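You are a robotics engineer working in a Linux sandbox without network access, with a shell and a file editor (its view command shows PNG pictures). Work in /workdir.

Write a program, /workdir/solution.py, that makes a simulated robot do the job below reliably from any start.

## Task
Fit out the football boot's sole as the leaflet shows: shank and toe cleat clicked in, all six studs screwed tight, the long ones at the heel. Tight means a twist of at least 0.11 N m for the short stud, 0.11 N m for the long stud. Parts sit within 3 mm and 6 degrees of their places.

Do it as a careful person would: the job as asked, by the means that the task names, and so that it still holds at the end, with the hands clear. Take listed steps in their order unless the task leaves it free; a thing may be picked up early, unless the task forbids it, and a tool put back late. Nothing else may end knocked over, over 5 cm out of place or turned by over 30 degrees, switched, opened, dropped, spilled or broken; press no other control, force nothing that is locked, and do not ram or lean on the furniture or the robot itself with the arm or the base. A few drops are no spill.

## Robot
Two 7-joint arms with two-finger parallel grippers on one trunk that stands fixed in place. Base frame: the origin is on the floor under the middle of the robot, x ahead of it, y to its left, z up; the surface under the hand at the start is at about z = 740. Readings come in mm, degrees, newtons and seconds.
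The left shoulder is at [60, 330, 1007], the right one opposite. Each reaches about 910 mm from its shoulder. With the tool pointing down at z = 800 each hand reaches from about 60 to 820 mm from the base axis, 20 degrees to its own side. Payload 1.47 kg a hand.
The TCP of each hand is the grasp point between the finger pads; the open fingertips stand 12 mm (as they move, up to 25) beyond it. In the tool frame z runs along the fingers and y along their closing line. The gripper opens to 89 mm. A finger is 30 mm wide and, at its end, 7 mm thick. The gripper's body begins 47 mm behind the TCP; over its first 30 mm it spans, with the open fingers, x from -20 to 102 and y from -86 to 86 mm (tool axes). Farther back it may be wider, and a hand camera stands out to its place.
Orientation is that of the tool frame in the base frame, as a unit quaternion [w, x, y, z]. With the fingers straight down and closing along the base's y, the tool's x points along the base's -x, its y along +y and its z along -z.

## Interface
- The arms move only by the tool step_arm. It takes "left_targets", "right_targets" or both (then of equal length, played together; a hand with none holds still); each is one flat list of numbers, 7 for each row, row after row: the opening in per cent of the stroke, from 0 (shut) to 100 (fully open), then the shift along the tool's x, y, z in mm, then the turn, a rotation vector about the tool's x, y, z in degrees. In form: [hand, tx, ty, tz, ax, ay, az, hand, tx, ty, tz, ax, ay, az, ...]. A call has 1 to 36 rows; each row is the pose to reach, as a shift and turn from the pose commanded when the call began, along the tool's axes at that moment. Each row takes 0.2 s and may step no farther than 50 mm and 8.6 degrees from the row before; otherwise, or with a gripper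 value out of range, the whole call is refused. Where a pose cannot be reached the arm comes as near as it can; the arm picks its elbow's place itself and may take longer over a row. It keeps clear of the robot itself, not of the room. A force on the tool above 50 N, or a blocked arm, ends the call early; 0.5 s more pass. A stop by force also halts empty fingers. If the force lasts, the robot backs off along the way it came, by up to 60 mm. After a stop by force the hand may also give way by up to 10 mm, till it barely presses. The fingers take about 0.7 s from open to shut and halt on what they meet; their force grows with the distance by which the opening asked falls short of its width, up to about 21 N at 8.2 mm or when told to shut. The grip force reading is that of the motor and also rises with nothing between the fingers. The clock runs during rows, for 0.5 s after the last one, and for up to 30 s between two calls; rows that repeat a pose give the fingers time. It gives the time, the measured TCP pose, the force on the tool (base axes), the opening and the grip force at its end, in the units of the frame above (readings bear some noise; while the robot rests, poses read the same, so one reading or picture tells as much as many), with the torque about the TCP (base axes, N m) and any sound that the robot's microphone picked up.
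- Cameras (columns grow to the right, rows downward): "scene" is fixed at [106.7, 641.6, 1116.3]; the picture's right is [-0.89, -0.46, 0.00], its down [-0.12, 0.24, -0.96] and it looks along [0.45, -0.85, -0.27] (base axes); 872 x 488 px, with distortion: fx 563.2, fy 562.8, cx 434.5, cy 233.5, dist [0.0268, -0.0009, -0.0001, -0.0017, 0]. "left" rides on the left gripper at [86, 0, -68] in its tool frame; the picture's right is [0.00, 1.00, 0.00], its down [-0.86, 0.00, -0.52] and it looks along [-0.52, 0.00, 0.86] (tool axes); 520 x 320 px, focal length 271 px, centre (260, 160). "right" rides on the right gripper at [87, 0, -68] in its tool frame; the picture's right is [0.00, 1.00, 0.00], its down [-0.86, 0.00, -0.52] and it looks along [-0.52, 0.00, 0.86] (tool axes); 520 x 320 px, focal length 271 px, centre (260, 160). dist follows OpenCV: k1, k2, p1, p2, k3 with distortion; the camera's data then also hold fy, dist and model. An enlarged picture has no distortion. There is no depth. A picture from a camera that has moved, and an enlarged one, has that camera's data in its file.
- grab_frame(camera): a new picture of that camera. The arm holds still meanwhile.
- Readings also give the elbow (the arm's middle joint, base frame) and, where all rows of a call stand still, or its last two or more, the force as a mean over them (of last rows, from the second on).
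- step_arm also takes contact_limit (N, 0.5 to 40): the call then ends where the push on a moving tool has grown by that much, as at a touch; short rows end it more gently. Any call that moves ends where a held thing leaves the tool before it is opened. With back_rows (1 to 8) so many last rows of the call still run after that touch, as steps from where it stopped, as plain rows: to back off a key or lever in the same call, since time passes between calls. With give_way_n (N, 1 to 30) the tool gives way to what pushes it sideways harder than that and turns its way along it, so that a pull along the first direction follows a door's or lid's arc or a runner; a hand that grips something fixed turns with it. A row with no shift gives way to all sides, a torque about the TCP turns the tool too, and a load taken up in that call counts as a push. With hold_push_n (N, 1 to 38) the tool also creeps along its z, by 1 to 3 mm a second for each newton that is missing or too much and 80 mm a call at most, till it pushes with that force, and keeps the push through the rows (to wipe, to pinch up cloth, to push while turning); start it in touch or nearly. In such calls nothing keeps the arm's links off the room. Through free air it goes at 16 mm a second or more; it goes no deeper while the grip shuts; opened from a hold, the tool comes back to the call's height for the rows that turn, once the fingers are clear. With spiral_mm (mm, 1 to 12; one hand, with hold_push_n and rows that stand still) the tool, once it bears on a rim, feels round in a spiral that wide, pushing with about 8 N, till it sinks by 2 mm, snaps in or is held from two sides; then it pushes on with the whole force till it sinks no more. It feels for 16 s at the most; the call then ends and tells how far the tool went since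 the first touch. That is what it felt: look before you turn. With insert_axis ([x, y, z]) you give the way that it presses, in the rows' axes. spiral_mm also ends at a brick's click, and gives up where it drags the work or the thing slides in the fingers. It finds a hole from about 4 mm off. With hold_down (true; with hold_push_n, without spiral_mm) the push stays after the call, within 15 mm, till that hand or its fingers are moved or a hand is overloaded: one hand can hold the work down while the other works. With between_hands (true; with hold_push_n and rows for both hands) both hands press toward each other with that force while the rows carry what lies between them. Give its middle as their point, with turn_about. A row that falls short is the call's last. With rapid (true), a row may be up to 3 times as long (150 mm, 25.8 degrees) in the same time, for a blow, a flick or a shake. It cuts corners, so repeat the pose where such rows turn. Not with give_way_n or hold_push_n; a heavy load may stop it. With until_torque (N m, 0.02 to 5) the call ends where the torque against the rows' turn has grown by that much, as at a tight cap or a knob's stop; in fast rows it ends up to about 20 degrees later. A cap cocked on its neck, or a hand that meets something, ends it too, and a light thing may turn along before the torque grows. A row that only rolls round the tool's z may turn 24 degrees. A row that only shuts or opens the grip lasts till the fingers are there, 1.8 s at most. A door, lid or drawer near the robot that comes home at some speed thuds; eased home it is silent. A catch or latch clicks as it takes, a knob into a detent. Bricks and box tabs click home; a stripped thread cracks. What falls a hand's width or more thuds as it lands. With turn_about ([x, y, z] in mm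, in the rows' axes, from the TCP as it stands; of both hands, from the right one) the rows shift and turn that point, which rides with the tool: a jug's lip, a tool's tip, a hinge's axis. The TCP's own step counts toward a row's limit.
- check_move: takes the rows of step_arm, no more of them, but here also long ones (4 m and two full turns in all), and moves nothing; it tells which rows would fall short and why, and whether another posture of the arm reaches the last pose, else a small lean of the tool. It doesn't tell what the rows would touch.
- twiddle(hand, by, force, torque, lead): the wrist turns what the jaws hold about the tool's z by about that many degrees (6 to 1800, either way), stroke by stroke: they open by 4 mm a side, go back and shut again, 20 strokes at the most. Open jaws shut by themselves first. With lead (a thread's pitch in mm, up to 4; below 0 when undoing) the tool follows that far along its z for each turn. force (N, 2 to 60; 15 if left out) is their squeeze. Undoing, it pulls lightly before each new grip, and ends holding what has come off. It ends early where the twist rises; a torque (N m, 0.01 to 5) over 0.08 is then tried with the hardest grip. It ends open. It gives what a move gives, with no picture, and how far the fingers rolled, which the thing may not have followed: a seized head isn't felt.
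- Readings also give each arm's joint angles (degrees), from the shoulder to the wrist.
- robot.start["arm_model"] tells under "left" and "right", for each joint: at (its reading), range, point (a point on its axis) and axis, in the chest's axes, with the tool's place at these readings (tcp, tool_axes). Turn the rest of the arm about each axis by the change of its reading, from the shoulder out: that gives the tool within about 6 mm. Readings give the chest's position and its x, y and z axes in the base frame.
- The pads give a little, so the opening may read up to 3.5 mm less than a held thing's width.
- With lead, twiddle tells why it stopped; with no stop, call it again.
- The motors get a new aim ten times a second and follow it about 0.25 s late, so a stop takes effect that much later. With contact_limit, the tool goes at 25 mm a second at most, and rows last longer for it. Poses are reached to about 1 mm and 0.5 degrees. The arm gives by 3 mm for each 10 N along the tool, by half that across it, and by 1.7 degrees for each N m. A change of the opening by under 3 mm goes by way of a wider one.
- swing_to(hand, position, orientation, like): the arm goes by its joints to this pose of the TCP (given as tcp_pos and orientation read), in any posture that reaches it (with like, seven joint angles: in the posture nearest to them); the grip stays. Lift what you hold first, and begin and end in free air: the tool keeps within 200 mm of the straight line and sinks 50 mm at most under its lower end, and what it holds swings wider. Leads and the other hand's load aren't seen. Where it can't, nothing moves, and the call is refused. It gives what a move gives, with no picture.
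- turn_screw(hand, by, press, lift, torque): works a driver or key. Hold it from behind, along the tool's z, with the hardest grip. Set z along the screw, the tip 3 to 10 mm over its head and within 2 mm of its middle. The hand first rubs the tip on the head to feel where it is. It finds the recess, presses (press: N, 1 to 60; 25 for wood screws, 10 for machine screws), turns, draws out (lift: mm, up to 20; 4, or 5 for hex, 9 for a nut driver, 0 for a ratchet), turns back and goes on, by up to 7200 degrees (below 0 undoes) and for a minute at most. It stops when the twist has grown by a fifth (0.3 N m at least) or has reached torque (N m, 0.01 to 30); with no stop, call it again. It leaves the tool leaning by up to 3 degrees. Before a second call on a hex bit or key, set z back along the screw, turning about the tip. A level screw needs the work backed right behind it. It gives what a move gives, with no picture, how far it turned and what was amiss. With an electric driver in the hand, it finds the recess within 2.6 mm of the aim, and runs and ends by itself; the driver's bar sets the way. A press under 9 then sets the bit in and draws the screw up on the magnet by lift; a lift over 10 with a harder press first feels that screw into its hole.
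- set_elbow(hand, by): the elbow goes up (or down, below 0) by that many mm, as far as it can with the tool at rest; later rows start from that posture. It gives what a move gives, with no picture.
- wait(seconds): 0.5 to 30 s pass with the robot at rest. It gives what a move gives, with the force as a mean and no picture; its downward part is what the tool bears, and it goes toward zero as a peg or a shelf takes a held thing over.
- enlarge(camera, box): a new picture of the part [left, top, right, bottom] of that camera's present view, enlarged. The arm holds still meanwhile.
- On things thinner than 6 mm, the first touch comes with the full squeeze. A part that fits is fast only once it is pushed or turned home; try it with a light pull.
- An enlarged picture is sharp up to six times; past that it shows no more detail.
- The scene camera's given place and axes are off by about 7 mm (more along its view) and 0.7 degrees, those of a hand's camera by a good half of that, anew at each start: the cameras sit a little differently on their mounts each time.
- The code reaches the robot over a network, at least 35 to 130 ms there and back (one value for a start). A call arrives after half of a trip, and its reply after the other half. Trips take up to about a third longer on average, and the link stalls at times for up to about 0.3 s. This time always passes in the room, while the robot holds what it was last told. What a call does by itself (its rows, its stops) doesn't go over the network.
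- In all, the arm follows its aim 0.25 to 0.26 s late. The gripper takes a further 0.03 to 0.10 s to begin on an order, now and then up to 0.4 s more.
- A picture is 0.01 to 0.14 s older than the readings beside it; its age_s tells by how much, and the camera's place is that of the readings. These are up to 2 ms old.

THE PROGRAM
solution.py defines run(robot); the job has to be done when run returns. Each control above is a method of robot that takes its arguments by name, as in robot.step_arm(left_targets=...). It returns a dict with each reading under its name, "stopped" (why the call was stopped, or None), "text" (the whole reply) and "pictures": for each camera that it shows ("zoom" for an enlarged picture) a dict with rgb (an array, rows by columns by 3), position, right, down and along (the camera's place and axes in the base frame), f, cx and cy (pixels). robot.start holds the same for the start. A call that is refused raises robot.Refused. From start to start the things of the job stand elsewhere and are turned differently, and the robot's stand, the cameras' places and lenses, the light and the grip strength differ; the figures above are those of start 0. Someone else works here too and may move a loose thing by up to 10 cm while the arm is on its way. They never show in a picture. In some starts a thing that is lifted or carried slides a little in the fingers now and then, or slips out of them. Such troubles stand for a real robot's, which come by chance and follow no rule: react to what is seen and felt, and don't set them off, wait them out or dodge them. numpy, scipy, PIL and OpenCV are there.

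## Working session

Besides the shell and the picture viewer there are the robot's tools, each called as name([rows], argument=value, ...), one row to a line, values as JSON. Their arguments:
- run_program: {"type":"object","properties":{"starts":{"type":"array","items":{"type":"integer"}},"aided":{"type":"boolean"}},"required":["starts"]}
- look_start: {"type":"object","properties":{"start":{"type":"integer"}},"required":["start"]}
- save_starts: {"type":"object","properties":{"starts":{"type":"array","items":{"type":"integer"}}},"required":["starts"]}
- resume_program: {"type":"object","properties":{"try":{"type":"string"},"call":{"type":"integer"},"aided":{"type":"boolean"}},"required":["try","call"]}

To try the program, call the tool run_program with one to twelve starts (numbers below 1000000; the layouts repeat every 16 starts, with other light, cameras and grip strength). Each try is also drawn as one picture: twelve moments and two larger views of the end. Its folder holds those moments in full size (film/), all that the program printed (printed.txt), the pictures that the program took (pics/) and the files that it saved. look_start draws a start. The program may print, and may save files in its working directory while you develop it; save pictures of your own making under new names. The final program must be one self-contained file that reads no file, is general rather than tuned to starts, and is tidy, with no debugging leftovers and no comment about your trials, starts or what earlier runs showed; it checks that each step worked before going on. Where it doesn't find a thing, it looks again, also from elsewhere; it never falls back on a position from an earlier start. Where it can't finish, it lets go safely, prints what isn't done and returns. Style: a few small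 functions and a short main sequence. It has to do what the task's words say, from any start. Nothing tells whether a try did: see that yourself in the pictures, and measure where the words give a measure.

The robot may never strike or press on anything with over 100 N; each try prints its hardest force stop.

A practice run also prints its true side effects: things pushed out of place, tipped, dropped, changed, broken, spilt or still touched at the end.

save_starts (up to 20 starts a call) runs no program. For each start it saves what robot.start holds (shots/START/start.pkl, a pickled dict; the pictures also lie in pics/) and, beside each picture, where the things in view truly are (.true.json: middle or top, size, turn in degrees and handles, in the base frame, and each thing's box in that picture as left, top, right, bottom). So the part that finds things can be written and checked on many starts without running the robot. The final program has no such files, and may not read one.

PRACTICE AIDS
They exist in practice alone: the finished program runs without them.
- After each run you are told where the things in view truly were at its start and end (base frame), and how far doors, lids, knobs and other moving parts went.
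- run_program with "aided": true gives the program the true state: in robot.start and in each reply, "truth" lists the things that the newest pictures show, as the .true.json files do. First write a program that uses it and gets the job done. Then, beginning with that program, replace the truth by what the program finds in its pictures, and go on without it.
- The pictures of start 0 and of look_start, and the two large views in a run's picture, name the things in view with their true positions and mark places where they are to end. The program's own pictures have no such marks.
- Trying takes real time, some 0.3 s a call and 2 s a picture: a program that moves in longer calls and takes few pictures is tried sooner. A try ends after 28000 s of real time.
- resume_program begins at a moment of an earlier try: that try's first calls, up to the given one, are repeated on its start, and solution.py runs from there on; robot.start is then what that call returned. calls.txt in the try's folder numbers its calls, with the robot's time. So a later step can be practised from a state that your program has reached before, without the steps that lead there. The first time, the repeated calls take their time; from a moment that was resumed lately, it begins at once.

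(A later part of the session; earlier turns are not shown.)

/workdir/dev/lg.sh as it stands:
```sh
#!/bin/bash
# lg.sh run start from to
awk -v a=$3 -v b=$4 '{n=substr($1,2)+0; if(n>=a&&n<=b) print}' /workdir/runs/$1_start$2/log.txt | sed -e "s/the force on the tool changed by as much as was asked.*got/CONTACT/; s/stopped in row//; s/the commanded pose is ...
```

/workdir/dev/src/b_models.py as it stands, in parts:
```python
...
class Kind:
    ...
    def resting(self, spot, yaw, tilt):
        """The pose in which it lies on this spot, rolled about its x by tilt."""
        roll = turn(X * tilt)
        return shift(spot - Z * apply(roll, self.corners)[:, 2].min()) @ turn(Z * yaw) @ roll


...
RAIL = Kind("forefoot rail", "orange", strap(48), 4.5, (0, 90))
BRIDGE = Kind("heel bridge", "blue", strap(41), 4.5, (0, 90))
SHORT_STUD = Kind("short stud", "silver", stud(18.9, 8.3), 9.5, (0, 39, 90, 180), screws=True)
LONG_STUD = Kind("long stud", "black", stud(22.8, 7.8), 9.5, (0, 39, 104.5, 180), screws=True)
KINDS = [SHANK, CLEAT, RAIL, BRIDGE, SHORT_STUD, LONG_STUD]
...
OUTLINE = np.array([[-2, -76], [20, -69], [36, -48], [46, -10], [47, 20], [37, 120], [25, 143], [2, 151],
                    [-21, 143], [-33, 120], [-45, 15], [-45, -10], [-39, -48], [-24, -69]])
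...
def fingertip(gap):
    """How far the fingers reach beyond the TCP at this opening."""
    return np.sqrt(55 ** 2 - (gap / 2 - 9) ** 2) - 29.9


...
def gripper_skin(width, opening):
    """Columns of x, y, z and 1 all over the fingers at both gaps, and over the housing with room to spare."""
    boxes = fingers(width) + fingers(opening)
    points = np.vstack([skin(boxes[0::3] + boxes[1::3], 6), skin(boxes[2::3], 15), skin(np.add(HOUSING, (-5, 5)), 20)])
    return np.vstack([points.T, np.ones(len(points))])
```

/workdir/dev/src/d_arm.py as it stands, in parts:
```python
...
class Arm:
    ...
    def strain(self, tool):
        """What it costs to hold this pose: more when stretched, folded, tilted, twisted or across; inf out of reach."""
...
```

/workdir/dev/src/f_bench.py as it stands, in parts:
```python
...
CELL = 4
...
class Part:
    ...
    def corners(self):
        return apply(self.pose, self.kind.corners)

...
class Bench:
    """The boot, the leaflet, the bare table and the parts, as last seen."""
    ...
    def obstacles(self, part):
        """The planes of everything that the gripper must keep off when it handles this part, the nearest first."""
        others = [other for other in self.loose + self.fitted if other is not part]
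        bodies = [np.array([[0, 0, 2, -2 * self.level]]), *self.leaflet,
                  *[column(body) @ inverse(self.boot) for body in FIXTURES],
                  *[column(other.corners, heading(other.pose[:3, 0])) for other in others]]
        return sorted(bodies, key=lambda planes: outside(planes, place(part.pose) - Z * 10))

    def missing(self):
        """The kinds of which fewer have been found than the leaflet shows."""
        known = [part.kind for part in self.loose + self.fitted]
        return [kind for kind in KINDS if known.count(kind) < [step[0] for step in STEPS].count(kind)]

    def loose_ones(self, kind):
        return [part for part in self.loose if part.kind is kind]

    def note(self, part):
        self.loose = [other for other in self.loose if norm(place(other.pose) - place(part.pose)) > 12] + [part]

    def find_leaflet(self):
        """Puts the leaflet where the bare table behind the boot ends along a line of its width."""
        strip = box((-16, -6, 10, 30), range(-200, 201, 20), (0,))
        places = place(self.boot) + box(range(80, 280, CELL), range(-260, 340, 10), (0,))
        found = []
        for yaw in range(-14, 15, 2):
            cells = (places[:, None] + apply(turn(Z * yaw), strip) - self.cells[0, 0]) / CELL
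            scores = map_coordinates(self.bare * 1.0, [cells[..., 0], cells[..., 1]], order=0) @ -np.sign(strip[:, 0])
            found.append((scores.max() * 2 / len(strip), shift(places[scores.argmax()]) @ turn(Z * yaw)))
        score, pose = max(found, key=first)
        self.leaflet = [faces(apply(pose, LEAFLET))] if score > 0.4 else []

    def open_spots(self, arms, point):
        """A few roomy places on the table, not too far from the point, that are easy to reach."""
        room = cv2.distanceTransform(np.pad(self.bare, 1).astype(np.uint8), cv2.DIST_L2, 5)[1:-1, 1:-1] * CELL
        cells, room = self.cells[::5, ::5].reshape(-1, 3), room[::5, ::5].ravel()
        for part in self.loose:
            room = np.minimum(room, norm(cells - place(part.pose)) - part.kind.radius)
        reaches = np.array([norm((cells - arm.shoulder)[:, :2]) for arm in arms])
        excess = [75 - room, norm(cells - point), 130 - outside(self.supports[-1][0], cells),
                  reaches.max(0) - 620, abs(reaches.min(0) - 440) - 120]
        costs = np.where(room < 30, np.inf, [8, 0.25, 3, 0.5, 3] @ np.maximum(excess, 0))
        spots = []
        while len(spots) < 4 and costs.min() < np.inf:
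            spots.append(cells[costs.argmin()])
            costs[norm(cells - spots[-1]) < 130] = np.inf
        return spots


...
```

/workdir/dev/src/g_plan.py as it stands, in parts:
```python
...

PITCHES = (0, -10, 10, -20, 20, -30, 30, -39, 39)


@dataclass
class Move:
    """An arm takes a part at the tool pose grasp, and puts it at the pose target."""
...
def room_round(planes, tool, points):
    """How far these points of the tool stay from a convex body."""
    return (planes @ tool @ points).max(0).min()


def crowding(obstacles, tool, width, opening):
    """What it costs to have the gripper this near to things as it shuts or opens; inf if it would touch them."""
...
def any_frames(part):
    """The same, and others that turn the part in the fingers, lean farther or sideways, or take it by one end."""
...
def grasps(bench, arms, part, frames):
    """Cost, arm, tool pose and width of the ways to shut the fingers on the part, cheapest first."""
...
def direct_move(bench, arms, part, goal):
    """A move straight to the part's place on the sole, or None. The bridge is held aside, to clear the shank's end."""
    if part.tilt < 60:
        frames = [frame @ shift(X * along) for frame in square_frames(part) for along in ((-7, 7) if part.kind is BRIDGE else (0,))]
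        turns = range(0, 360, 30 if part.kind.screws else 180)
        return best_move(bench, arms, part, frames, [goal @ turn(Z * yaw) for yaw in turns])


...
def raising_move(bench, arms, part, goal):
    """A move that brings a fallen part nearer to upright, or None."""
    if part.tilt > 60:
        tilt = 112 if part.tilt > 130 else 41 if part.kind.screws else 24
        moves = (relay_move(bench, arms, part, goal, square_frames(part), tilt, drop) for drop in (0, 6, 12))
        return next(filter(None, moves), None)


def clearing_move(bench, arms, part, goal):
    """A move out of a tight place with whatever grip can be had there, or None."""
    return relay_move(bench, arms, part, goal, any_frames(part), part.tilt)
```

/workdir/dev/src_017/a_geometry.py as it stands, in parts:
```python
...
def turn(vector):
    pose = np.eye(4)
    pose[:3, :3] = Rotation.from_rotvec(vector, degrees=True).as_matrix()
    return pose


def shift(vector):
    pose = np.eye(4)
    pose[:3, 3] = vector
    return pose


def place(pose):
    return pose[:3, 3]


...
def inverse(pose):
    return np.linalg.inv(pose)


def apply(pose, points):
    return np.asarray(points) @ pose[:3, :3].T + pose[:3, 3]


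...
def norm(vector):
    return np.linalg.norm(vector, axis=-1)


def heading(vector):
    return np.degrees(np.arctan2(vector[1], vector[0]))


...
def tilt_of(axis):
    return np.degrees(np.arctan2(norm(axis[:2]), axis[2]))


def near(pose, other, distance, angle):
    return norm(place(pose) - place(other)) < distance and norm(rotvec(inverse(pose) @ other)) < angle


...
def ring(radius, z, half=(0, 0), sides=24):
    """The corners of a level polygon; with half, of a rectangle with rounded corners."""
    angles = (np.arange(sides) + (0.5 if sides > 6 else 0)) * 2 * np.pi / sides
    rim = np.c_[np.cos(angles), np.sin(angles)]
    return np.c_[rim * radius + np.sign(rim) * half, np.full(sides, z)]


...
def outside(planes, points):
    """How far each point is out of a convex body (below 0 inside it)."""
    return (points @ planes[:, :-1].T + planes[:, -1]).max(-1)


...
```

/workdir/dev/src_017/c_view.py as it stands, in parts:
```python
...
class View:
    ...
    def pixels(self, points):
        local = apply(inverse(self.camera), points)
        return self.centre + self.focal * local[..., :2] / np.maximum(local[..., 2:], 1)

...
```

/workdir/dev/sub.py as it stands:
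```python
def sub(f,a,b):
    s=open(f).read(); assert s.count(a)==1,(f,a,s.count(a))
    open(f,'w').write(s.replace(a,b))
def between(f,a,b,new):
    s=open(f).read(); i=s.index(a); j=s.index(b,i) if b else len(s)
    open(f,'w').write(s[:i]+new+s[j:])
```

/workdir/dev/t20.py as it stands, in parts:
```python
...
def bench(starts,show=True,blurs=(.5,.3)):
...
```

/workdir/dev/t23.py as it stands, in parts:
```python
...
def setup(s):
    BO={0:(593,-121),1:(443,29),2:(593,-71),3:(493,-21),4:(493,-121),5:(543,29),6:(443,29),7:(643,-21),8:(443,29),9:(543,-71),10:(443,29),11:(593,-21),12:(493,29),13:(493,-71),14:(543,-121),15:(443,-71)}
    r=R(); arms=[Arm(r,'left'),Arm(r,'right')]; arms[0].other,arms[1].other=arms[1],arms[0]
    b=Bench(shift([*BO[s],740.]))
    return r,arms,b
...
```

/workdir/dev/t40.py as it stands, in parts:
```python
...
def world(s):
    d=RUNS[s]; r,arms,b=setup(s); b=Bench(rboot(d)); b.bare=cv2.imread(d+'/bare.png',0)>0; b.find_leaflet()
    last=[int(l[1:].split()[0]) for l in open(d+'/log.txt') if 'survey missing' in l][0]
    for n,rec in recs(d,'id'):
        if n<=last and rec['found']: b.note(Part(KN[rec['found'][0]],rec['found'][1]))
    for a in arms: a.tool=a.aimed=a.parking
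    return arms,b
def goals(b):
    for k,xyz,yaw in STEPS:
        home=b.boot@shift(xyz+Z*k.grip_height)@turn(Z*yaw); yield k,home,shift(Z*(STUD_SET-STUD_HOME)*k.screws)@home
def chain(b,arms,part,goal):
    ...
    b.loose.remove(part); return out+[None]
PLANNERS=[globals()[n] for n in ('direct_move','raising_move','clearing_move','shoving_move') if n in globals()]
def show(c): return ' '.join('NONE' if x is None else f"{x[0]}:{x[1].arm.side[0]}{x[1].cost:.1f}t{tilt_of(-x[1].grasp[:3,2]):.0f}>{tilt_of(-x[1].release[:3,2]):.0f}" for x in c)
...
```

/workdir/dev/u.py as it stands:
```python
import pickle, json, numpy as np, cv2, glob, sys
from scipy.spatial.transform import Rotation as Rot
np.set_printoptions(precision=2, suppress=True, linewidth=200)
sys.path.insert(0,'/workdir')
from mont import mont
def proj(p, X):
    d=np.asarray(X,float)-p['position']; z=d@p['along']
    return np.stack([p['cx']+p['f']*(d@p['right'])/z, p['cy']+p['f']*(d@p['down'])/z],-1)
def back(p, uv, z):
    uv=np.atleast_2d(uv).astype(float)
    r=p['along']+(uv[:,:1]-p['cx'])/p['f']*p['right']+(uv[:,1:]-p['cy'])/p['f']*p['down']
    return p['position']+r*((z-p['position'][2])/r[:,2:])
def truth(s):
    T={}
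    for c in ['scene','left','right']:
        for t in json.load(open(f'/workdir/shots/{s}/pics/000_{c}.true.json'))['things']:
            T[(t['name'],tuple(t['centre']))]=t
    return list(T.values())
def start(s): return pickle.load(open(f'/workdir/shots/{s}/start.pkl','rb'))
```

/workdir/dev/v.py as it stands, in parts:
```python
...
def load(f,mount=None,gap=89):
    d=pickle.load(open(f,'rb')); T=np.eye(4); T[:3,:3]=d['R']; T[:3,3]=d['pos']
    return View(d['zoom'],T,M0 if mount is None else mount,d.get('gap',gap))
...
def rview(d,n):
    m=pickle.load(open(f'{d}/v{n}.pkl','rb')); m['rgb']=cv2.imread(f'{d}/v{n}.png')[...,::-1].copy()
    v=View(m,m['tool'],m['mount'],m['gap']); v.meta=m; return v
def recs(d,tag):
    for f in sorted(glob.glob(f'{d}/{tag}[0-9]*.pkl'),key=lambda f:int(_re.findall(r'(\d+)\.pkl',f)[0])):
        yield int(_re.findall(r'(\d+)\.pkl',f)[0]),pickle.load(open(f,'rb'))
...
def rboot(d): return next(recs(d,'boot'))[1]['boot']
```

```bash
cd /workdir/dev && cat t23.py | head -30; cat v.py | head -40; grep -n "identify" ../runs/020_start125/log.txt | head -24 | cut -c1-170
```

```text
from v import *
class R:
    def __init__(s): s.start=start(0)
def setup(s):
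    BO={0:(593,-121),1:(443,29),2:(593,-71),3:(493,-21),4:(493,-121),5:(543,29),6:(443,29),7:(643,-21),8:(443,29),9:(543,-71),10:(443,29),11:(593,-21),12:(493,29),13:(493,-71),14:(543,-121),15:(443,-71)}
    r=R(); arms=[Arm(r,'left'),Arm(r,'right')]; arms[0].other,arms[1].other=arms[1],arms[0]
    b=Bench(shift([*BO[s],740.]))
    return r,arms,b
if __name__=='__main__':
  ims=[]
  for s in map(int,sys.argv[1:]):
    r,arms,b=setup(s); d,M,B,T=dataset(s)
    b.missing=lambda:[]
    for a,m in zip(arms,M):
        for k in range(4):
            a.picture=lambda: load(f'{d}/s_{a.side}{k}.pkl',m); scan(b,a)
    t0=time.time(); b.find_leaflet()
    L=[t for t in T if t['name']=='leaflet'][0]
    print('layout',s,'leaflet out-of true front corners',[round(outside(b.leaflet[0],apply(shift([*L['centre'][:2],741])@turn(Z*(L['yaw']+90)),[-96,y,0]))) for y in(-210,210)] if b.leaflet else None,'%.1fs'%(time.time()-t0))
    HEAD={(3,-31):58,(3,-2):88,(4,102):-170,(4,43):133,(5,-81):-171,(12,-62):3,(13,175):-95,(13,-20):-85,(15,-7):84}
    for t in T:
        k=[k for k in KINDS if k.name in t['name']]
        if not k: continue
        k=k[0]; tilt=min(k.tilts,key=lambda x:abs(x-t['tilt'])); yaw=t['yaw']+90*(k is CLEAT)
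        if tilt: yaw=HEAD[s,int(t['yaw'])]+90
        p=k.resting(np.array([*t['centre'][:2],750. if t['foot_top_z'][0]>745 else 740.]),yaw,tilt)
        if tilt: p=shift(-p[:3,2]*[1,1,0]*(0.3 if k is SHORT_STUD else 2.3))@p
        b.loose.append(Part(k,p))
    im=np.stack([b.bare*120]*3,-1).astype(np.uint8)
    for k,xyz,yaw in STEPS:
from u import *
import glob as _g, time
for _f in sorted(_g.glob('/workdir/dev/src/*.py')): exec(compile(open(_f).read(),_f,'exec'))
M0=CAMERA_MOUNT
def load(f,mount=None,gap=89):
    d=pickle.load(open(f,'rb')); T=np.eye(4); T[:3,:3]=d['R']; T[:3,3]=d['pos']
    return View(d['zoom'],T,M0 if mount is None else mount,d.get('gap',gap))
def draw(view,solid,pose,im=None,col=(0,255,0),k=1):
    if im is None: im=cv2.resize(view.rgb[...,::-1],None,fx=k,fy=k,interpolation=cv2.INTER_CUBIC)
    P,T,L=visible_edges(solid,pose,view)
    a=(view.pixels(apply(pose,P-T*L[:,None]/4))+.5)*k-.5; b=(view.pixels(apply(pose,P+T*L[:,None]/4))+.5)*k-.5
    for p,q in zip(a,b): cv2.line(im,tuple((p*16).astype(int)),tuple((q*16).astype(int)),col,1,cv2.LINE_AA,4)
    return im
def dataset(s):
    d=f'/workdir/runs/009_start{s}'; M,B=pickle.load(open(d+'/cal.pkl','rb')); T=pickle.load(open(d+'/truth.pkl','rb'))
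    return d,M,B@shift(-Z*136),T['things']
import os,re as _re
def rview(d,n):
    m=pickle.load(open(f'{d}/v{n}.pkl','rb')); m['rgb']=cv2.imread(f'{d}/v{n}.png')[...,::-1].copy()
    v=View(m,m['tool'],m['mount'],m['gap']); v.meta=m; return v
def recs(d,tag):
    for f in sorted(glob.glob(f'{d}/{tag}[0-9]*.pkl'),key=lambda f:int(_re.findall(r'(\d+)\.pkl',f)[0])):
        yield int(_re.findall(r'(\d+)\.pkl',f)[0]),pickle.load(open(f,'rb'))
KN={k.name:k for k in KINDS}
def rboot(d): return next(recs(d,'boot'))[1]['boot']
2:[33 57s]   identify  [572.3 182.  748.4] -> toe cleat 0.74 [561.1 184.9 749.4] y164 t0  1s
3:[34 57s]   identify ['shank', 'short stud', 'long stud'] [ 472.6 -382.6  748.4] -> none best 0.51  7s
4:[35 57s]   identify ['shank', 'short stud', 'long stud'] [691.2 126.9 748.4] -> none best 0.25  4s
5:[36 57s]   identify  [323.8 202.4 748.4] -> forefoot rail 0.76 [331.9 176.4 744.9] y121 t0  1s
6:[37 57s]   identify  [426.5 163.8 748.4] -> heel bridge 0.71 [418.9 135.6 744.9] y85 t0  2s
7:[38 57s]   identify  [ 545.2 -193.7  748.4] -> short stud 0.60 [ 546.  -198.1  749.9] y8 t0  4s
8:[39 57s]   identify  [ 587.3 -163.   748.4] -> short stud 0.58 [ 588.1 -168.   749.9] y41 t0  3s
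9:[40 57s]   identify ['shank', 'short stud', 'long stud'] [ 513.7 -126.4  881.4] -> none best 0.37  9s
10:[43 91s]   identify  [692.1 130.9 748.4] -> shank 0.62 [709.2 123.2 748.9] y159 t0  5s
11:[44 91s]   identify ['short stud', 'long stud'] [347.7 746.2 748.4] -> none best 0.26  2s
12:[45 91s]   identify ['short stud', 'long stud'] [627.   49.2 748.4] -> none best 0.20  2s
13:[48 102s]   identify ['short stud', 'long stud'] [721.7 675.4 748.4] -> none best 0.17  2s
14:[49 102s]   identify ['short stud', 'long stud'] [244.3  70.8 748.4] -> none best 0.26  2s
15:[52 110s]   identify  [392.  -71.7 748.4] -> forefoot rail 0.80 [400.  -40.6 744.9] y77 t0  2s
16:[53 110s]   identify  [ 342.3 -299.   748.4] -> long stud 0.69 [ 338.5 -304.9  749.9] y41 t0  2s
17:[54 110s]   identify  [ 391.8 -284.   748.4] -> short stud 0.53 [ 391.5 -284.7  748.8] y-6 t90  2s
18:[55 110s]   identify  [ 356.1 -151.5  748.4] -> short stud 0.67 [ 353.6 -158.7  749.9] y24 t0  2s
19:[56 110s]   identify ['long stud'] [ 503.5 -196.5  748.4] -> none best 0.17  3s
20:[64 134s]   identify  [ 474.7 -390.2  748.4] -> long stud 0.53 [ 467.6 -381.4  749.6] y7 t104  1s
23:[74 154s]   identify  [709.2 123.2 748.9] -> shank 0.82 [709.  123.5 748.9] y159 t0  1s
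33:[99 193s]   identify  [561.1 184.9 749.4] -> toe cleat 0.76 [561.3 184.7 749.4] y164 t0  1s
42:[126 238s]   identify  [331.9 176.4 744.9] -> forefoot rail 0.86 [332.9 175.7 744.9] y121 t0  1s
48:[143 265s]   identify ['forefoot rail'] [517.4 -70.9 877.9] -> none best 0.30  2s
49:[146 270s]   identify ['forefoot rail'] [431.1  76.9 748.4] -> none best 0.32  3s
```

```bash
cd /workdir/dev && export OMP_NUM_THREADS=1 OPENBLAS_NUM_THREADS=1; ./lg.sh 020 125 128 215 200 | head -50; cat > t60.py <<'E'
from t40 import *
d='/workdir/runs/020_start125'
r,arms,b=setup(13); b=Bench(rboot(d)); b.bare=cv2.imread(d+'/bare.png',0)>0; b.find_leaflet()
for n,rec in recs(d,'id'):
    if n<=64 and rec['found'] and rec['found'][0] not in ('shank','toe cleat','forefoot rail'): b.note(Part(KN[rec['found'][0]],rec['found'][1]))
    if 200<n<206 and rec['found']: part=Part(RAIL,rec['found'][1])
for a in arms: a.tool=a.aimed=a.parking
print(place(part.pose)-place(b.boot),heading(part.pose[:3,0]))
b.loose.append(part)
obs=b.obstacles(part)
best=[]
for cost,arm,g,w in grasps(b,arms,part,any_frames(part)):
    pts=gripper_skin(round(w),round(w+7)); rooms=[room_round(p,g,pts) for p in obs[:6]]
    best.append((min(rooms),cost,arm.side,w,tilt_of(-g[:3,2]),np.round(rooms,1)))
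best.sort(key=first,reverse=True)
print(len(best))
for x in best[:8]: print(x)
E
timeout 500 python3 t60.py
```

```text
[135 252s] picked gap 20.7 of 20.8
[137 257s] right {} [452, 15.6, 929.6] F [0.3, -0.4, -0.6] gap 0.0 [' 17 (right hand): the held thing left the tool; ']
[137 257s] carry FAILED: the right arm was stopped: 17 (right hand): the held thing left the tool; 
[142 265s] on sole forefoot rail False score 0.17 off [2.4 0.6 0. ] yaw -0.2 
[143 265s] identify ['forefoot rail'] [517.4 -70.9 877.9] -> none best 0.30 2s
[146 270s] identify ['forefoot rail'] [431.1 76.9 748.4] -> none best 0.32 3s
[146 270s] hunt True
[146 270s] plan forefoot rail at [400. -40.6 744.9] y77 t0 right cost 15.9 tilt 25->25 roll [55. 31. 49.]->[26. 46. 27.] side -11 depth 2.0 w 67.4/81 to [312.9 -90.8 744.9] y30 t0 20s
[149 299s] identify [400. -40.6 744.9] -> forefoot rail 0.74 [398.7 -40.5 744.9] y77 t0 1s
[149 299s] plan forefoot rail at [398.7 -40.5 744.9] y77 t0 right cost 15.2 tilt 24->24 roll [54. 30. 51.]->[25. 45. 27.] side -11 depth 2.0 w 67.4/81 to [312.9 -90.8 744.9] y30 t0 25s
[158 336s] picked gap 67.6 of 67.4
[166 349s] right {'contact_limit': 3} [314.7, -93.9, 764.4] F [1.1, -0.1, -0.3] gap 67.6 [" 16 (right hand): CONTACT"]
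[166 349s] lowered, off [ 1.2 -0.9 -0. ]
[169 352s] identify [312.9 -90.8 744.9] -> forefoot rail 0.80 [314.3 -92.6 744.9] y31 t0 1s
[173 358s] identify ['forefoot rail'] [430.8 76. 748.4] -> none best 0.32 4s
[173 358s] hunt True
[173 358s] plan forefoot rail at [314.3 -92.6 744.9] y31 t0 right cost 3.8 tilt 0->0 roll [ -0. 23. -12.]->[ 0. 55. 60.] side -0 depth 2.0 w 20.8/35 to [517.4 -70.9 877.9] y90 t0 0s
[176 366s] identify [314.3 -92.6 744.9] -> forefoot rail 0.86 [314.5 -92.6 744.9] y30 t0 1s
[176 366s] plan forefoot rail at [314.5 -92.6 744.9] y30 t0 right cost 3.3 tilt 0->0 roll [ -0. 23. -13.]->[ 0. 55. 60.] side 0 depth 2.0 w 20.8/35 to [517.4 -70.9 877.9] y90 t0 0s
[185 380s] picked gap 20.7 of 20.8
[189 386s] in hand forefoot rail score 0.68 slide [-0.7 0. 1.1] pitch -1.4 gap 20.7 used False expected [518.6 -70.3 898.8] y90 t0 
[194 395s] right {'contact_limit': 6} [517.8, -72, 901.8] F [-0.7, -0.8, 0.7] gap 20.7 [" 19 (right hand): CONTACT"]
[194 395s] lowered, off [ 0.4 -0.1 -0.3]
[197 398s] on sole forefoot rail True score 0.83 off [ 0.6 -0.2 0. ] yaw -0.3 
[197 398s] DONE forefoot rail real 688
[205 412s] identify [427.3 76.8 748.4] -> forefoot rail 0.78 [429. 45.4 744.9] y88 t0 2s
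[205 412s] hunt True
[205 412s] plan FAILED: the fingers cannot get at the forefoot rail
[210 436s] on sole forefoot rail False score 0.18 off [-2.9 -0.6 0. ] yaw -0.8 
[211 436s] identify ['forefoot rail'] [468.4 -70.8 877.9] -> none best 0.51 2s
[214 440s] identify ['forefoot rail'] [422.9 20.3 748.4] -> none best 0.41 1s
[-63.94 116.19   4.5 ] 87.50747104403102
167720
(np.float64(0.06565382533052855), np.float64(10.66578485913515), 'right', np.float64(67.37796691598314), np.float64(54.000000000000014), array([ 0.1,  0.2,  9.5, 23.1,  5.9, 13.7]))
(np.float64(-1.1099166792545105), np.float64(8.999118192468483), 'right', np.float64(67.37796691598314), np.float64(54.000000000000014), array([-1.1, -0.9,  8.5, 22.2,  5.1, 12.6]))
(np.float64(-1.152684826918989), np.float64(9.561118182054225), 'right', np.float64(67.37796691598314), np.float64(45.00000000000001), array([ 0.4, -1.2, -0.2,  3.3,  4.7, 15.2]))
(np.float64(-1.5275367957141945), np.float64(6.428601459119452), 'right', np.float64(67.37796691598314), np.float64(35.00000000000001), array([ 1. , -1.5,  7.8, 24.1,  0. , 16.7]))
(np.float64(-1.6489267593655654), np.float64(6.106160320051012), 'right', np.float64(67.37796691598314), np.float64(29.999999999999993), array([ 1.4, -1.6, -0.3, 14.9, -0.5, 18.8]))
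(np.float64(-1.7008650837521202), np.float64(7.208128684920187), 'right', np.float64(69.02034208885004), np.float64(35.000000000000014), array([ 1.1,  4.5, -1.7, 23.7,  5.9, 11.7]))
(np.float64(-1.7008650837521202), np.float64(8.230628994325027), 'left', np.float64(69.02034208885004), np.float64(35.000000000000014), array([ 1.1,  4.5, -1.7, 23.7,  5.9, 11.7]))
(np.float64(-1.827834812686735), np.float64(7.894451515387558), 'right', np.float64(67.37796691598314), np.float64(45.00000000000001), array([-1. , -1.8, -0.9,  2.7,  3.3, 15.6]))
```

```bash
cd /workdir && ls runs/020_start125/film | head -20; python3 -c "
from PIL import Image
import glob
f=sorted(glob.glob('runs/020_start125/film/*'))
print([ (x,Image.open(x).size) for x in f[-3:]])
"
```

```text
00_0s.png
01_37s.png
02_66s.png
03_112s.png
04_141s.png
05_197s.png
06_244s.png
07_385s.png
08_503s.png
09_741s.png
10_881s.png
11_1002s.png
[('runs/020_start125/film/09_741s.png', (640, 400)), ('runs/020_start125/film/10_881s.png', (640, 400)), ('runs/020_start125/film/11_1002s.png', (640, 400))]
```

View /workdir/runs/020_start125/film.png

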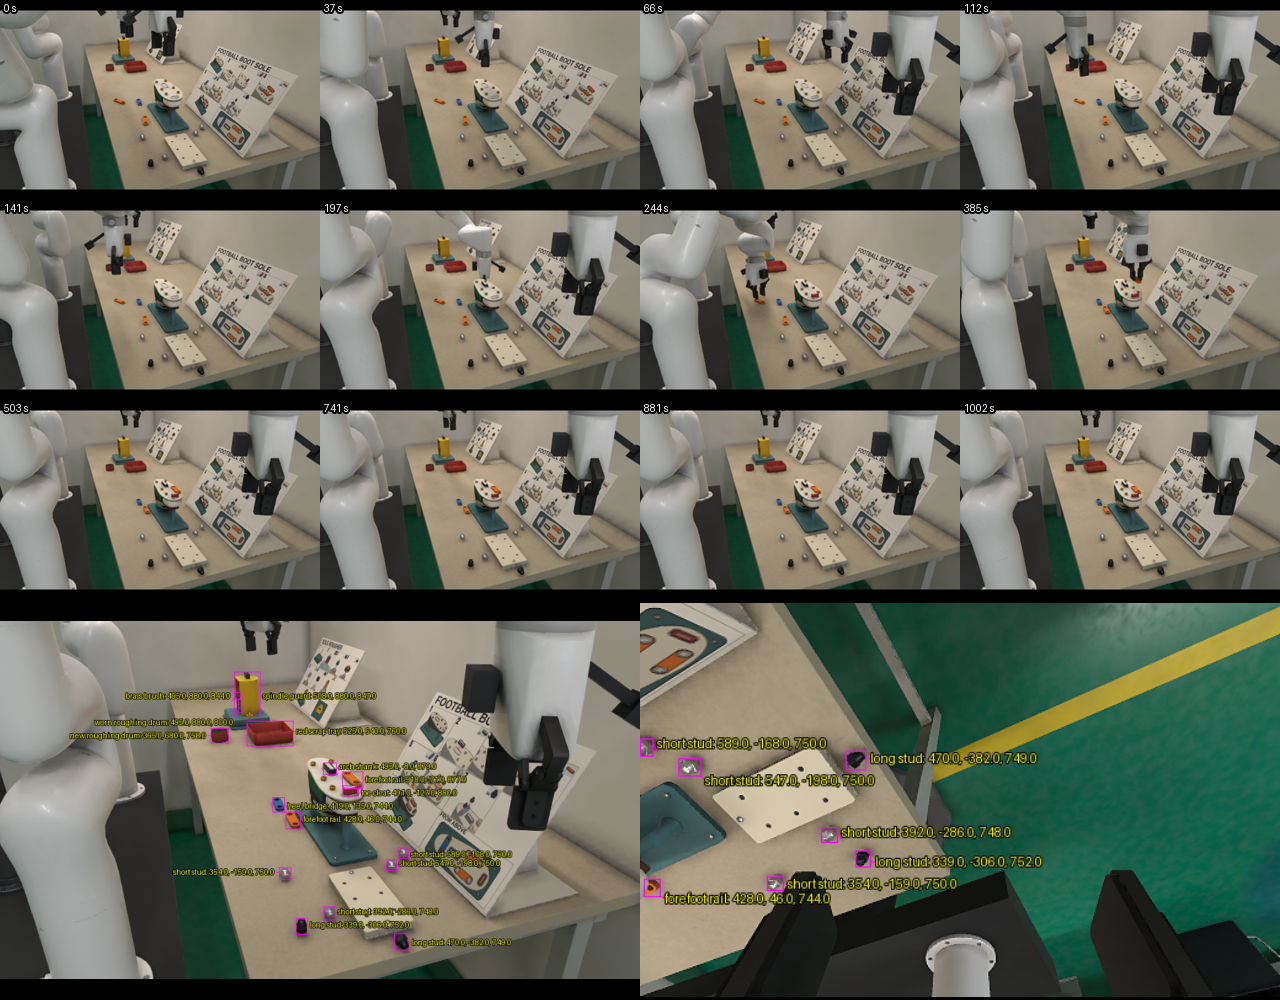

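```bash
cd /workdir/dev && export OMP_NUM_THREADS=1 OPENBLAS_NUM_THREADS=1; cp -r src src_020; cat sub.py; python3 - <<'E'
from sub import *
sub('src/b_models.py','9.5, (0, 39, 90, 180), screws','9.5, (0, 39, 90, 117, 180), screws')
sub('src/b_models.py','9.5, (0, 39, 104.5, 180), screws','9.5, (0, 39, 90, 104.5, 180), screws')
E
cat > t61.py <<'E'
# chains for studs at given tilt
from t40 import *
res=[]
for s in map(int,sys.argv[2:]):
    rng=np.random.default_rng(s); arms,b=world(s)
    for i,(k,home,goal) in enumerate(goals(b)):
        part=b.loose_ones(k)[0]; b.loose.remove(part)
        if i in (5,6,7,8) and part.pose[2,3]<755:
            tilt=float(sys.argv[1]); q=Part(k,k.resting(np.array([*part.pose[:2,3],b.level]),rng.uniform(0,360),tilt))
            t0=time.time(); c=chain(b,arms,q,goal); ok=c[-1] is not None
            print(s,k.name,tilt,place(q.pose).round(),show(c),'%.0fs'%(time.time()-t0),flush=True)
        b.fitted.append(Part(k,home))
E
(timeout 550 python3 t61.py 117 14 13 3 > o1.txt &  timeout 550 python3 t61.py 117 7 9 6 > o2.txt; wait); cat o1.txt o2.txt
```

```text
def sub(f,a,b):
    s=open(f).read(); assert s.count(a)==1,(f,a,s.count(a))
    open(f,'w').write(s.replace(a,b))
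def between(f,a,b,new):
    s=open(f).read(); i=s.index(a); j=s.index(b,i) if b else len(s)
    open(f,'w').write(s[:i]+new+s[j:])
14 short stud 117.0 [ 644. -233.  749.] rai:r24.4t20>56 dir:l5.9t0>39 13s
14 short stud 117.0 [ 682. -221.  749.] rai:r20.6t10>66 dir:l5.9t0>39 18s
14 short stud 117.0 [ 461. -276.  749.] rai:l24.2t10>66 dir:l5.7t0>39 5s
14 short stud 117.0 [ 510. -416.  749.] cle:r3.3t0>0 rai:r18.7t20>56 dir:l4.9t20>19 25s
13 short stud 117.0 [ 547. -200.  750.] rai:r19.2t30>46 dir:l5.1t20>19 19s
13 short stud 117.0 [ 589. -169.  750.] rai:r20.5t30>46 dir:l5.1t20>19 12s
13 short stud 117.0 [ 393. -284.  750.] cle:r1.8t5>5 rai:l14.8t10>66 dir:l5.3t0>39 48s
13 short stud 117.0 [ 354. -158.  750.] cle:r1.9t5>5 rai:r20.7t20>56 dir:l5.3t0>39 46s
3 short stud 117.0 [ 463. -131.  750.] cle:r7.7t25>25 rai:r16.3t20>56 dir:r5.0t0>39 33s
3 short stud 117.0 [ 565. -155.  750.] rai:r17.1t30>46 dir:r5.3t0>39 32s
3 short stud 117.0 [ 407. -134.  750.] rai:l16.0t10>66 dir:l5.0t0>39 5s
3 short stud 117.0 [ 409. -269.  750.] cle:r2.8t0>0 rai:r18.1t39>37 dir:r4.8t20>19 67s
7 short stud 117.0 [493. -59. 750.] rai:r16.5t20>56 dir:r5.0t10>29 29s
7 short stud 117.0 [ 528. -317.  750.] rai:r18.1t20>56 dir:r5.1t0>39 19s
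9 short stud 117.0 [ 527. -176.  749.] cle:r6.8t30>30 rai:r20.5t20>56 dir:l6.8t0>39 24s
9 short stud 117.0 [ 423. -162.  749.] cle:r1.8t0>0 rai:r20.5t20>56 dir:l6.7t0>39 35s
9 short stud 117.0 [ 406. -352.  749.] rai:r20.4t20>56 dir:r5.1t0>39 17s
6 short stud 117.0 [291.  29. 750.] rai:r16.8t20>56 dir:r5.0t0>39 18s
6 short stud 117.0 [353.  14. 750.] cle:l5.0t24>24 rai:r24.1t20>56 dir:r5.0t0>39 27s
```

```bash
cd /workdir/dev && export OMP_NUM_THREADS=1 OPENBLAS_NUM_THREADS=1; python3 - <<'E'
from sub import *
sub('src/g_plan.py','tilt = 112 if part.tilt > 130 else 41 if part.kind.screws else 24','tilt = 112 if part.tilt > 130 else 85 if part.tilt > 110 else 41 if part.kind.screws else 24')
between('src/f_bench.py','    def open_spots','        reaches = np.array','''    def room_at(self, points):
        """How far the table is bare round each of these points on it."""
        room = cv2.distanceTransform(np.pad(self.bare, 1).astype(np.uint8), cv2.DIST_L2, 5)[1:-1, 1:-1] * CELL
        room = map_coordinates(room, (points - self.cells[0, 0]).T[:2] / CELL, order=0)
        return np.min([room, *[norm(points - place(part.pose)) - part.kind.radius for part in self.loose]], axis=0)

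    def open_spots(self, arms, point):
        """A few roomy places on the table, not too far from the point, that are easy to reach."""
        cells = self.cells[::5, ::5].reshape(-1, 3)
        room = self.room_at(cells)
''')
open('src/g_plan.py','a').write('''

def dragging_move(bench, arms, part, goal):
    """A move that drags the part a little way into the open, under the shut fingertips; or None."""
    obstacles, moves = bench.obstacles(part), []
    top, outline = np.array([*part.pose[:2, 3], part.corners[:, 2].max()]), apply(part.pose, part.kind.solid.points)
    ways = [way for way in ring(45, 0, sides=16)
            if all(outside(planes, outline + way * np.c_[0.2:1:5j][:, None]).min() > -1 for planes in obstacles[1:])]
    ...
''')
E
git diff --stat 2>/dev/null; (timeout 560 python3 t42.py 6 0 1 2 3 4 5 6 7 > o1.txt &  timeout 560 python3 t42.py 6 8 9 10 11 12 13 14 15 > o2.txt; wait); cat o1.txt o2.txt
```

```text
NONE 0 short stud [ 508. -348.  749.] rel [ -85. -227.] yaw 176 tilt 90 14s
NONE 1 toe cleat [510.  89. 749.] rel [67. 60.] yaw 131 tilt 0 11s
NONE 3 toe cleat [554.  40. 749.] rel [61. 61.] yaw 87 tilt 0 10s
NONE 3 toe cleat [554.  -9. 749.] rel [61. 12.] yaw 77 tilt 0 11s
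NONE 3 toe cleat [559.  22. 749.] rel [66. 43.] yaw 99 tilt 0 10s
NONE 3 short stud [ 429. -130.  750.] rel [ -64. -109.] yaw 71 tilt 0 20s
NONE 3 short stud [ 485. -116.  749.] rel [ -8. -95.] yaw 173 tilt 90 16s
NONE 4 short stud [ 514. -217.  749.] rel [ 21. -96.] yaw 250 tilt 117 17s
NONE 4 short stud [ 490. -214.  749.] rel [ -4. -94.] yaw 323 tilt 117 16s
NONE 5 short stud [483.  11. 749.] rel [-60. -19.] yaw 2 tilt 0 15s
NONE 5 short stud [483.  12. 749.] rel [-60. -17.] yaw 73 tilt 39 14s
NONE 7 toe cleat [715. 115. 749.] rel [ 72. 136.] yaw 16 tilt 0 4s
NONE 7 toe cleat [735.  69. 749.] rel [92. 90.] yaw 5 tilt 0 3s
489 {'square': 424, 'any': 52, None: 13}
NONE 8 forefoot rail [528.  84. 745.] rel [85. 55.] yaw 156 tilt 0 18s
NONE 8 short stud [507.  52. 750.] rel [64. 23.] yaw 73 tilt 0 23s
NONE 8 short stud [506.  52. 750.] rel [63. 23.] yaw 227 tilt 0 22s
NONE 8 short stud [508.  47. 749.] rel [65. 18.] yaw 300 tilt 90 19s
NONE 8 short stud [508.  39. 749.] rel [65. 10.] yaw 5 tilt 39 17s
NONE 11 toe cleat [657. 118. 750.] rel [ 64. 139.] yaw 122 tilt 0 7s
NONE 11 toe cleat [656. 116. 750.] rel [ 63. 137.] yaw 102 tilt 0 8s
NONE 11 toe cleat [655. 104. 750.] rel [ 62. 125.] yaw 96 tilt 0 8s
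NONE 12 short stud [430.  19. 750.] rel [-63. -11.] yaw 325 tilt 0 13s
NONE 13 shank [762.  56. 749.] rel [269. 126.] yaw 187 tilt 0 5s
NONE 13 forefoot rail [432. -28. 745.] rel [-61.  42.] yaw 93 tilt 0 13s
NONE 13 forefoot rail [426.   2. 745.] rel [-67.  73.] yaw 72 tilt 0 13s
NONE 13 forefoot rail [432. -32. 745.] rel [-61.  39.] yaw 95 tilt 0 10s
NONE 13 short stud [584. -91. 749.] rel [ 91. -20.] yaw 192 tilt 90 13s
NONE 13 short stud [ 609. -127.  750.] rel [116. -56.] yaw 22 tilt 180 11s
NONE 13 short stud [573. -99. 750.] rel [ 80. -28.] yaw 279 tilt 0 16s
NONE 14 toe cleat [612. -37. 749.] rel [69. 84.] yaw 162 tilt 0 6s
NONE 15 short stud [506. -79. 750.] rel [63. -9.] yaw 187 tilt 0 17s
515 {'square': 439, 'any': 58, None: 18}
```

```bash
cd /workdir/dev && export OMP_NUM_THREADS=1 OPENBLAS_NUM_THREADS=1; cp src_020/f_bench.py src/f_bench.py; python3 - <<'E'
from sub import *
between('src/g_plan.py','def dragging_move',None,'''def pressing_poses(part):
    """Poses of the tool in which the lowest edge of the shut fingertips meets the middle of the part's top."""
    top = np.array([*part.pose[:2, 3], part.corners[:, 2].max()])
    for yaw, pitch, roll in itertools.product(range(0, 360, 20), range(-48, 49, 12), range(-30, 31, 10)):
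        tool = turn(Z * yaw) @ turn(Y * (180 + pitch)) @ turn(X * roll)
        yield shift(top - apply(tool, [*-np.sign(tool[2, :2].round(3)) * (15, 7), fingertip(0)])) @ tool


def dragging_move(bench, arms, part, goal):
    """A move that drags the part a little way into the open, under the shut fingertips; or None."""
    obstacles, outline = bench.obstacles(part), apply(part.pose, part.kind.solid.points)
    uprights = [planes for planes in obstacles if len(planes) > 1]

    def room_after(way):
        return min(outside(planes, outline + way).min() for planes in uprights)

    ways = [way for way in ring(DRAG, 0, sides=16) if bench.is_bare(place(part.pose) + way * (1 + 20 / DRAG))
            and all(room_after(way * share) > -1 for share in np.arange(0.1, 1, 0.1))]
    options = [(arm.strain(tool) + 3 * sum(near(tool, tried, 25, 14) for tried in bench.tried_grasps), arm, tool)
               for tool in pressing_poses(part) for arm in arms]
    options = [option for option in options if option[0] < np.inf and crowding(obstacles, option[2], 0, 0) < 2]
    for way, (cost, arm, tool) in itertools.product(sorted(ways, key=room_after, reverse=True), sorted(options, key=first)):
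        if arm.strain(shift(way) @ tool) + crowding(obstacles, shift(way) @ tool, 0, 0) < np.inf:
            return Move(arm, part, tool, 0, 0, shift(way) @ part.pose, cost)
    return None
''')
sub('src/g_plan.py','PITCHES = (0, -10, 10, -20, 20, -30, 30, -39, 39)\n','PITCHES = (0, -10, 10, -20, 20, -30, 30, -39, 39)\nDRAG = 40\n')
sub('src/f_bench.py','''    def missing(self):''','''    def is_bare(self, points):
        cells = (points - self.cells[0, 0])[..., :2] / CELL
        return map_coordinates(self.bare * 1.0, np.moveaxis(np.atleast_2d(cells), -1, 0), order=0)

    def missing(self):''')
sub('src/f_bench.py','''            cells = (places[:, None] + apply(turn(Z * yaw), strip) - self.cells[0, 0]) / CELL
            scores = map_coordinates(self.bare * 1.0, [cells[..., 0], cells[..., 1]], order=0) @ -np.sign(strip[:, 0])
''','''            scores = self.is_bare(places[:, None] + apply(turn(Z * yaw), strip)) @ -np.sign(strip[:, 0])
''')
sub('t40.py',"'shoving_move'","'dragging_move'")
E
cat > t62.py <<'E'
from t40 import *
C=[o for f in sys.argv[1:] for o in pickle.load(open(f,'rb')) if o[2] is None]
for s,name,_,pose in C:
    arms,b=world(s)
    for k,home,goal in goals(b):
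        part=b.loose_ones(k)[0]; b.loose.remove(part)
        if k.name==name: break
        b.fitted.append(Part(k,home))
    q=Part(k,pose); b.loose=[p for p in b.loose if norm(place(p.pose)-place(pose))>p.kind.radius+k.radius-3]+[q]
    t0=time.time(); m=dragging_move(b,arms,q,goal); out=''
    if m:
        b.loose.remove(q); q=Part(k,m.target); b.loose.append(q)
        m2=direct_move(b,arms,q,goal) or raising_move(b,arms,q,goal)
        out=f"{m.arm.side} cost {m.cost:.1f} tilt {tilt_of(-m.grasp[:3,2]):.0f} way {(place(m.target)-place(pose))[:2].round()} {time.time()-t0:.0f}s then {'direct' if m2 else 'clear' if clearing_move(b,arms,q,goal) else 'drag' if dragging_move(b,arms,q,goal) else None}"
    print(s,name,(place(pose)-place(b.boot))[:2].round(),out or 'NONE',flush=True)
E
(timeout 560 python3 t62.py mc0.pkl > o1.txt 2>&1 &  timeout 560 python3 t62.py mc8.pkl > o2.txt 2>&1; wait); cat o1.txt o2.txt
```

```text
0 short stud [ -85. -227.] right cost 0.2 tilt 0 way [-33. -22.] 17s then direct
1 toe cleat [67. 60.] right cost 5.2 tilt 55 way [39. -8.] 2s then direct
3 toe cleat [61. 61.] NONE
3 toe cleat [61. 12.] NONE
3 toe cleat [66. 43.] left cost 5.9 tilt 55 way [ 22. -33.] 2s then clear
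3 short stud [ -64. -109.] right cost 1.6 tilt 23 way [-22.  33.] 4s then direct
3 short stud [ -8. -95.] right cost 3.1 tilt 46 way [-39.  -8.] 3s then clear
4 short stud [ 21. -96.] right cost 2.1 tilt 30 way [ 33. -22.] 6s then direct
4 short stud [ -4. -94.] right cost 7.9 tilt 55 way [-39.  -8.] 2s then direct
5 short stud [-60. -19.] NONE
5 short stud [-60. -17.] NONE
7 toe cleat [ 72. 136.] left cost 3.2 tilt 46 way [39. -8.] 1s then clear
7 toe cleat [92. 90.] left cost 6.3 tilt 55 way [ 8. 39.] 2s then clear
8 forefoot rail [85. 55.] left cost 2.1 tilt 30 way [33. 22.] 2s then direct
8 short stud [64. 23.] right cost 4.8 tilt 55 way [  8. -39.] 2s then direct
8 short stud [63. 23.] NONE
8 short stud [65. 18.] right cost 4.7 tilt 55 way [  8. -39.] 2s then clear
8 short stud [65. 10.] right cost 4.7 tilt 55 way [  8. -39.] 2s then clear
11 toe cleat [ 64. 139.] left cost 2.8 tilt 41 way [39.  8.] 2s then direct
11 toe cleat [ 63. 137.] left cost 2.8 tilt 41 way [39.  8.] 2s then direct
11 toe cleat [ 62. 125.] left cost 4.2 tilt 51 way [39.  8.] 2s then direct
12 short stud [-63. -11.] NONE
13 shank [269. 126.] NONE
13 forefoot rail [-61.  42.] NONE
13 forefoot rail [-67.  73.] right cost 5.4 tilt 51 way [-39.  -8.] 2s then direct
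13 forefoot rail [-61.  39.] NONE
13 short stud [ 91. -20.] right cost 1.7 tilt 23 way [ -8. -39.] 3s then clear
13 short stud [116. -56.] right cost 5.5 tilt 48 way [-39.  -8.] 3s then direct
13 short stud [ 80. -28.] right cost 2.7 tilt 38 way [  8. -39.] 2s then direct
14 toe cleat [69. 84.] left cost 4.9 tilt 55 way [ 33. -22.] 2s then direct
15 short stud [63. -9.] NONE
```

```bash
cd /workdir && python3 - <<'E'
import json,glob
f=sorted(glob.glob('shots/13/pics/*scene*.true.json') or glob.glob('shots/*/pics/*scene*.true.json'))[0]
T=json.load(open(f)); T=T['things'] if isinstance(T,dict) else T
for t in T:
    if 'boot' in t['name'] or 'last' in t['name'] or 'stand' in t['name']: print(t)
E
cd dev; cat > t63.py <<'E'
from t40 import *
d='/workdir/runs/020_start125'; B=rboot(d); ims=[]
for f in sorted(glob.glob(d+'/v*.pkl'),key=lambda f:int(f.split('/v')[-1][:-4])):
    n=int(f.split('/v')[-1][:-4]); v=rview(d,n)
    if v.focal<300:
        c=apply(inverse(B),place(v.camera)); p=v.pixels(apply(B,[0,40,70]))
        if 60<p[0]<460 and 40<p[1]<260: print(n,c.round(),p.round(),round(np.degrees(np.arctan2(abs(c[0]),c[2]-70))))
E
python3 t63.py | head -30
```

```text
5 [ 13. -65. 400.] [279.  95.] 2
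32 [223.  93. 313.] [243. 230.] 42
51 [-276.    6.  310.] [246. 250.] 49
61 [237. -12. 299.] [287. 233.] 46
68 [-271.   81.  299.] [290. 248.] 50
145 [ 75. 192. 300.] [323. 173.] 18
172 [ 74. 190. 301.] [321. 171.] 18
199 [105.  84. 300.] [239. 133.] 25
218 [-182. -109.  306.] [162. 207.] 38
231 [-260.  -79.  309.] [170. 246.] 47
273 [-212. -118.  305.] [102. 202.] 42
316 [-279.  -47.  307.] [203. 253.] 50
330 [-225. -113.  304.] [114. 216.] 44
361 [-77. 218. 297.] [444. 117.] 19
369 [-38. 274. 303.] [421. 178.] 9
377 [ -1. 328. 302.] [406. 223.] 0
```

```bash
cd /workdir/dev; cat > t64.py <<'E'
from t40 import *
d='/workdir/runs/020_start125'; B=rboot(d); ims=[]
for n in (51,61,68,316):
    v=rview(d,n); k=4; im=cv2.resize(v.rgb[...,::-1],None,fx=k,fy=k,interpolation=cv2.INTER_CUBIC)
    for z,col in ((133,(0,255,0)),(100,(255,255,0)),(60,(0,0,255)),(8,(255,0,255))):
        P=(v.pixels(apply(B,np.c_[OUTLINE,np.full(len(OUTLINE),z)]))+.5)*k-.5
        cv2.polylines(im,[P.round().astype(np.int32)],True,col,1,cv2.LINE_AA)
    c=(v.pixels(apply(B,[0,40,70]))*k).astype(int); im=np.pad(im,((400,400),(500,500),(0,0)))
    ims.append(im[c[1]+400-260:c[1]+400+240,c[0]+500-420:c[0]+500+420])
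cv2.imwrite('o.png',np.vstack([np.hstack(ims[:2]),np.hstack(ims[2:])]))
E
python3 t64.py
```

```text
(no output)
```

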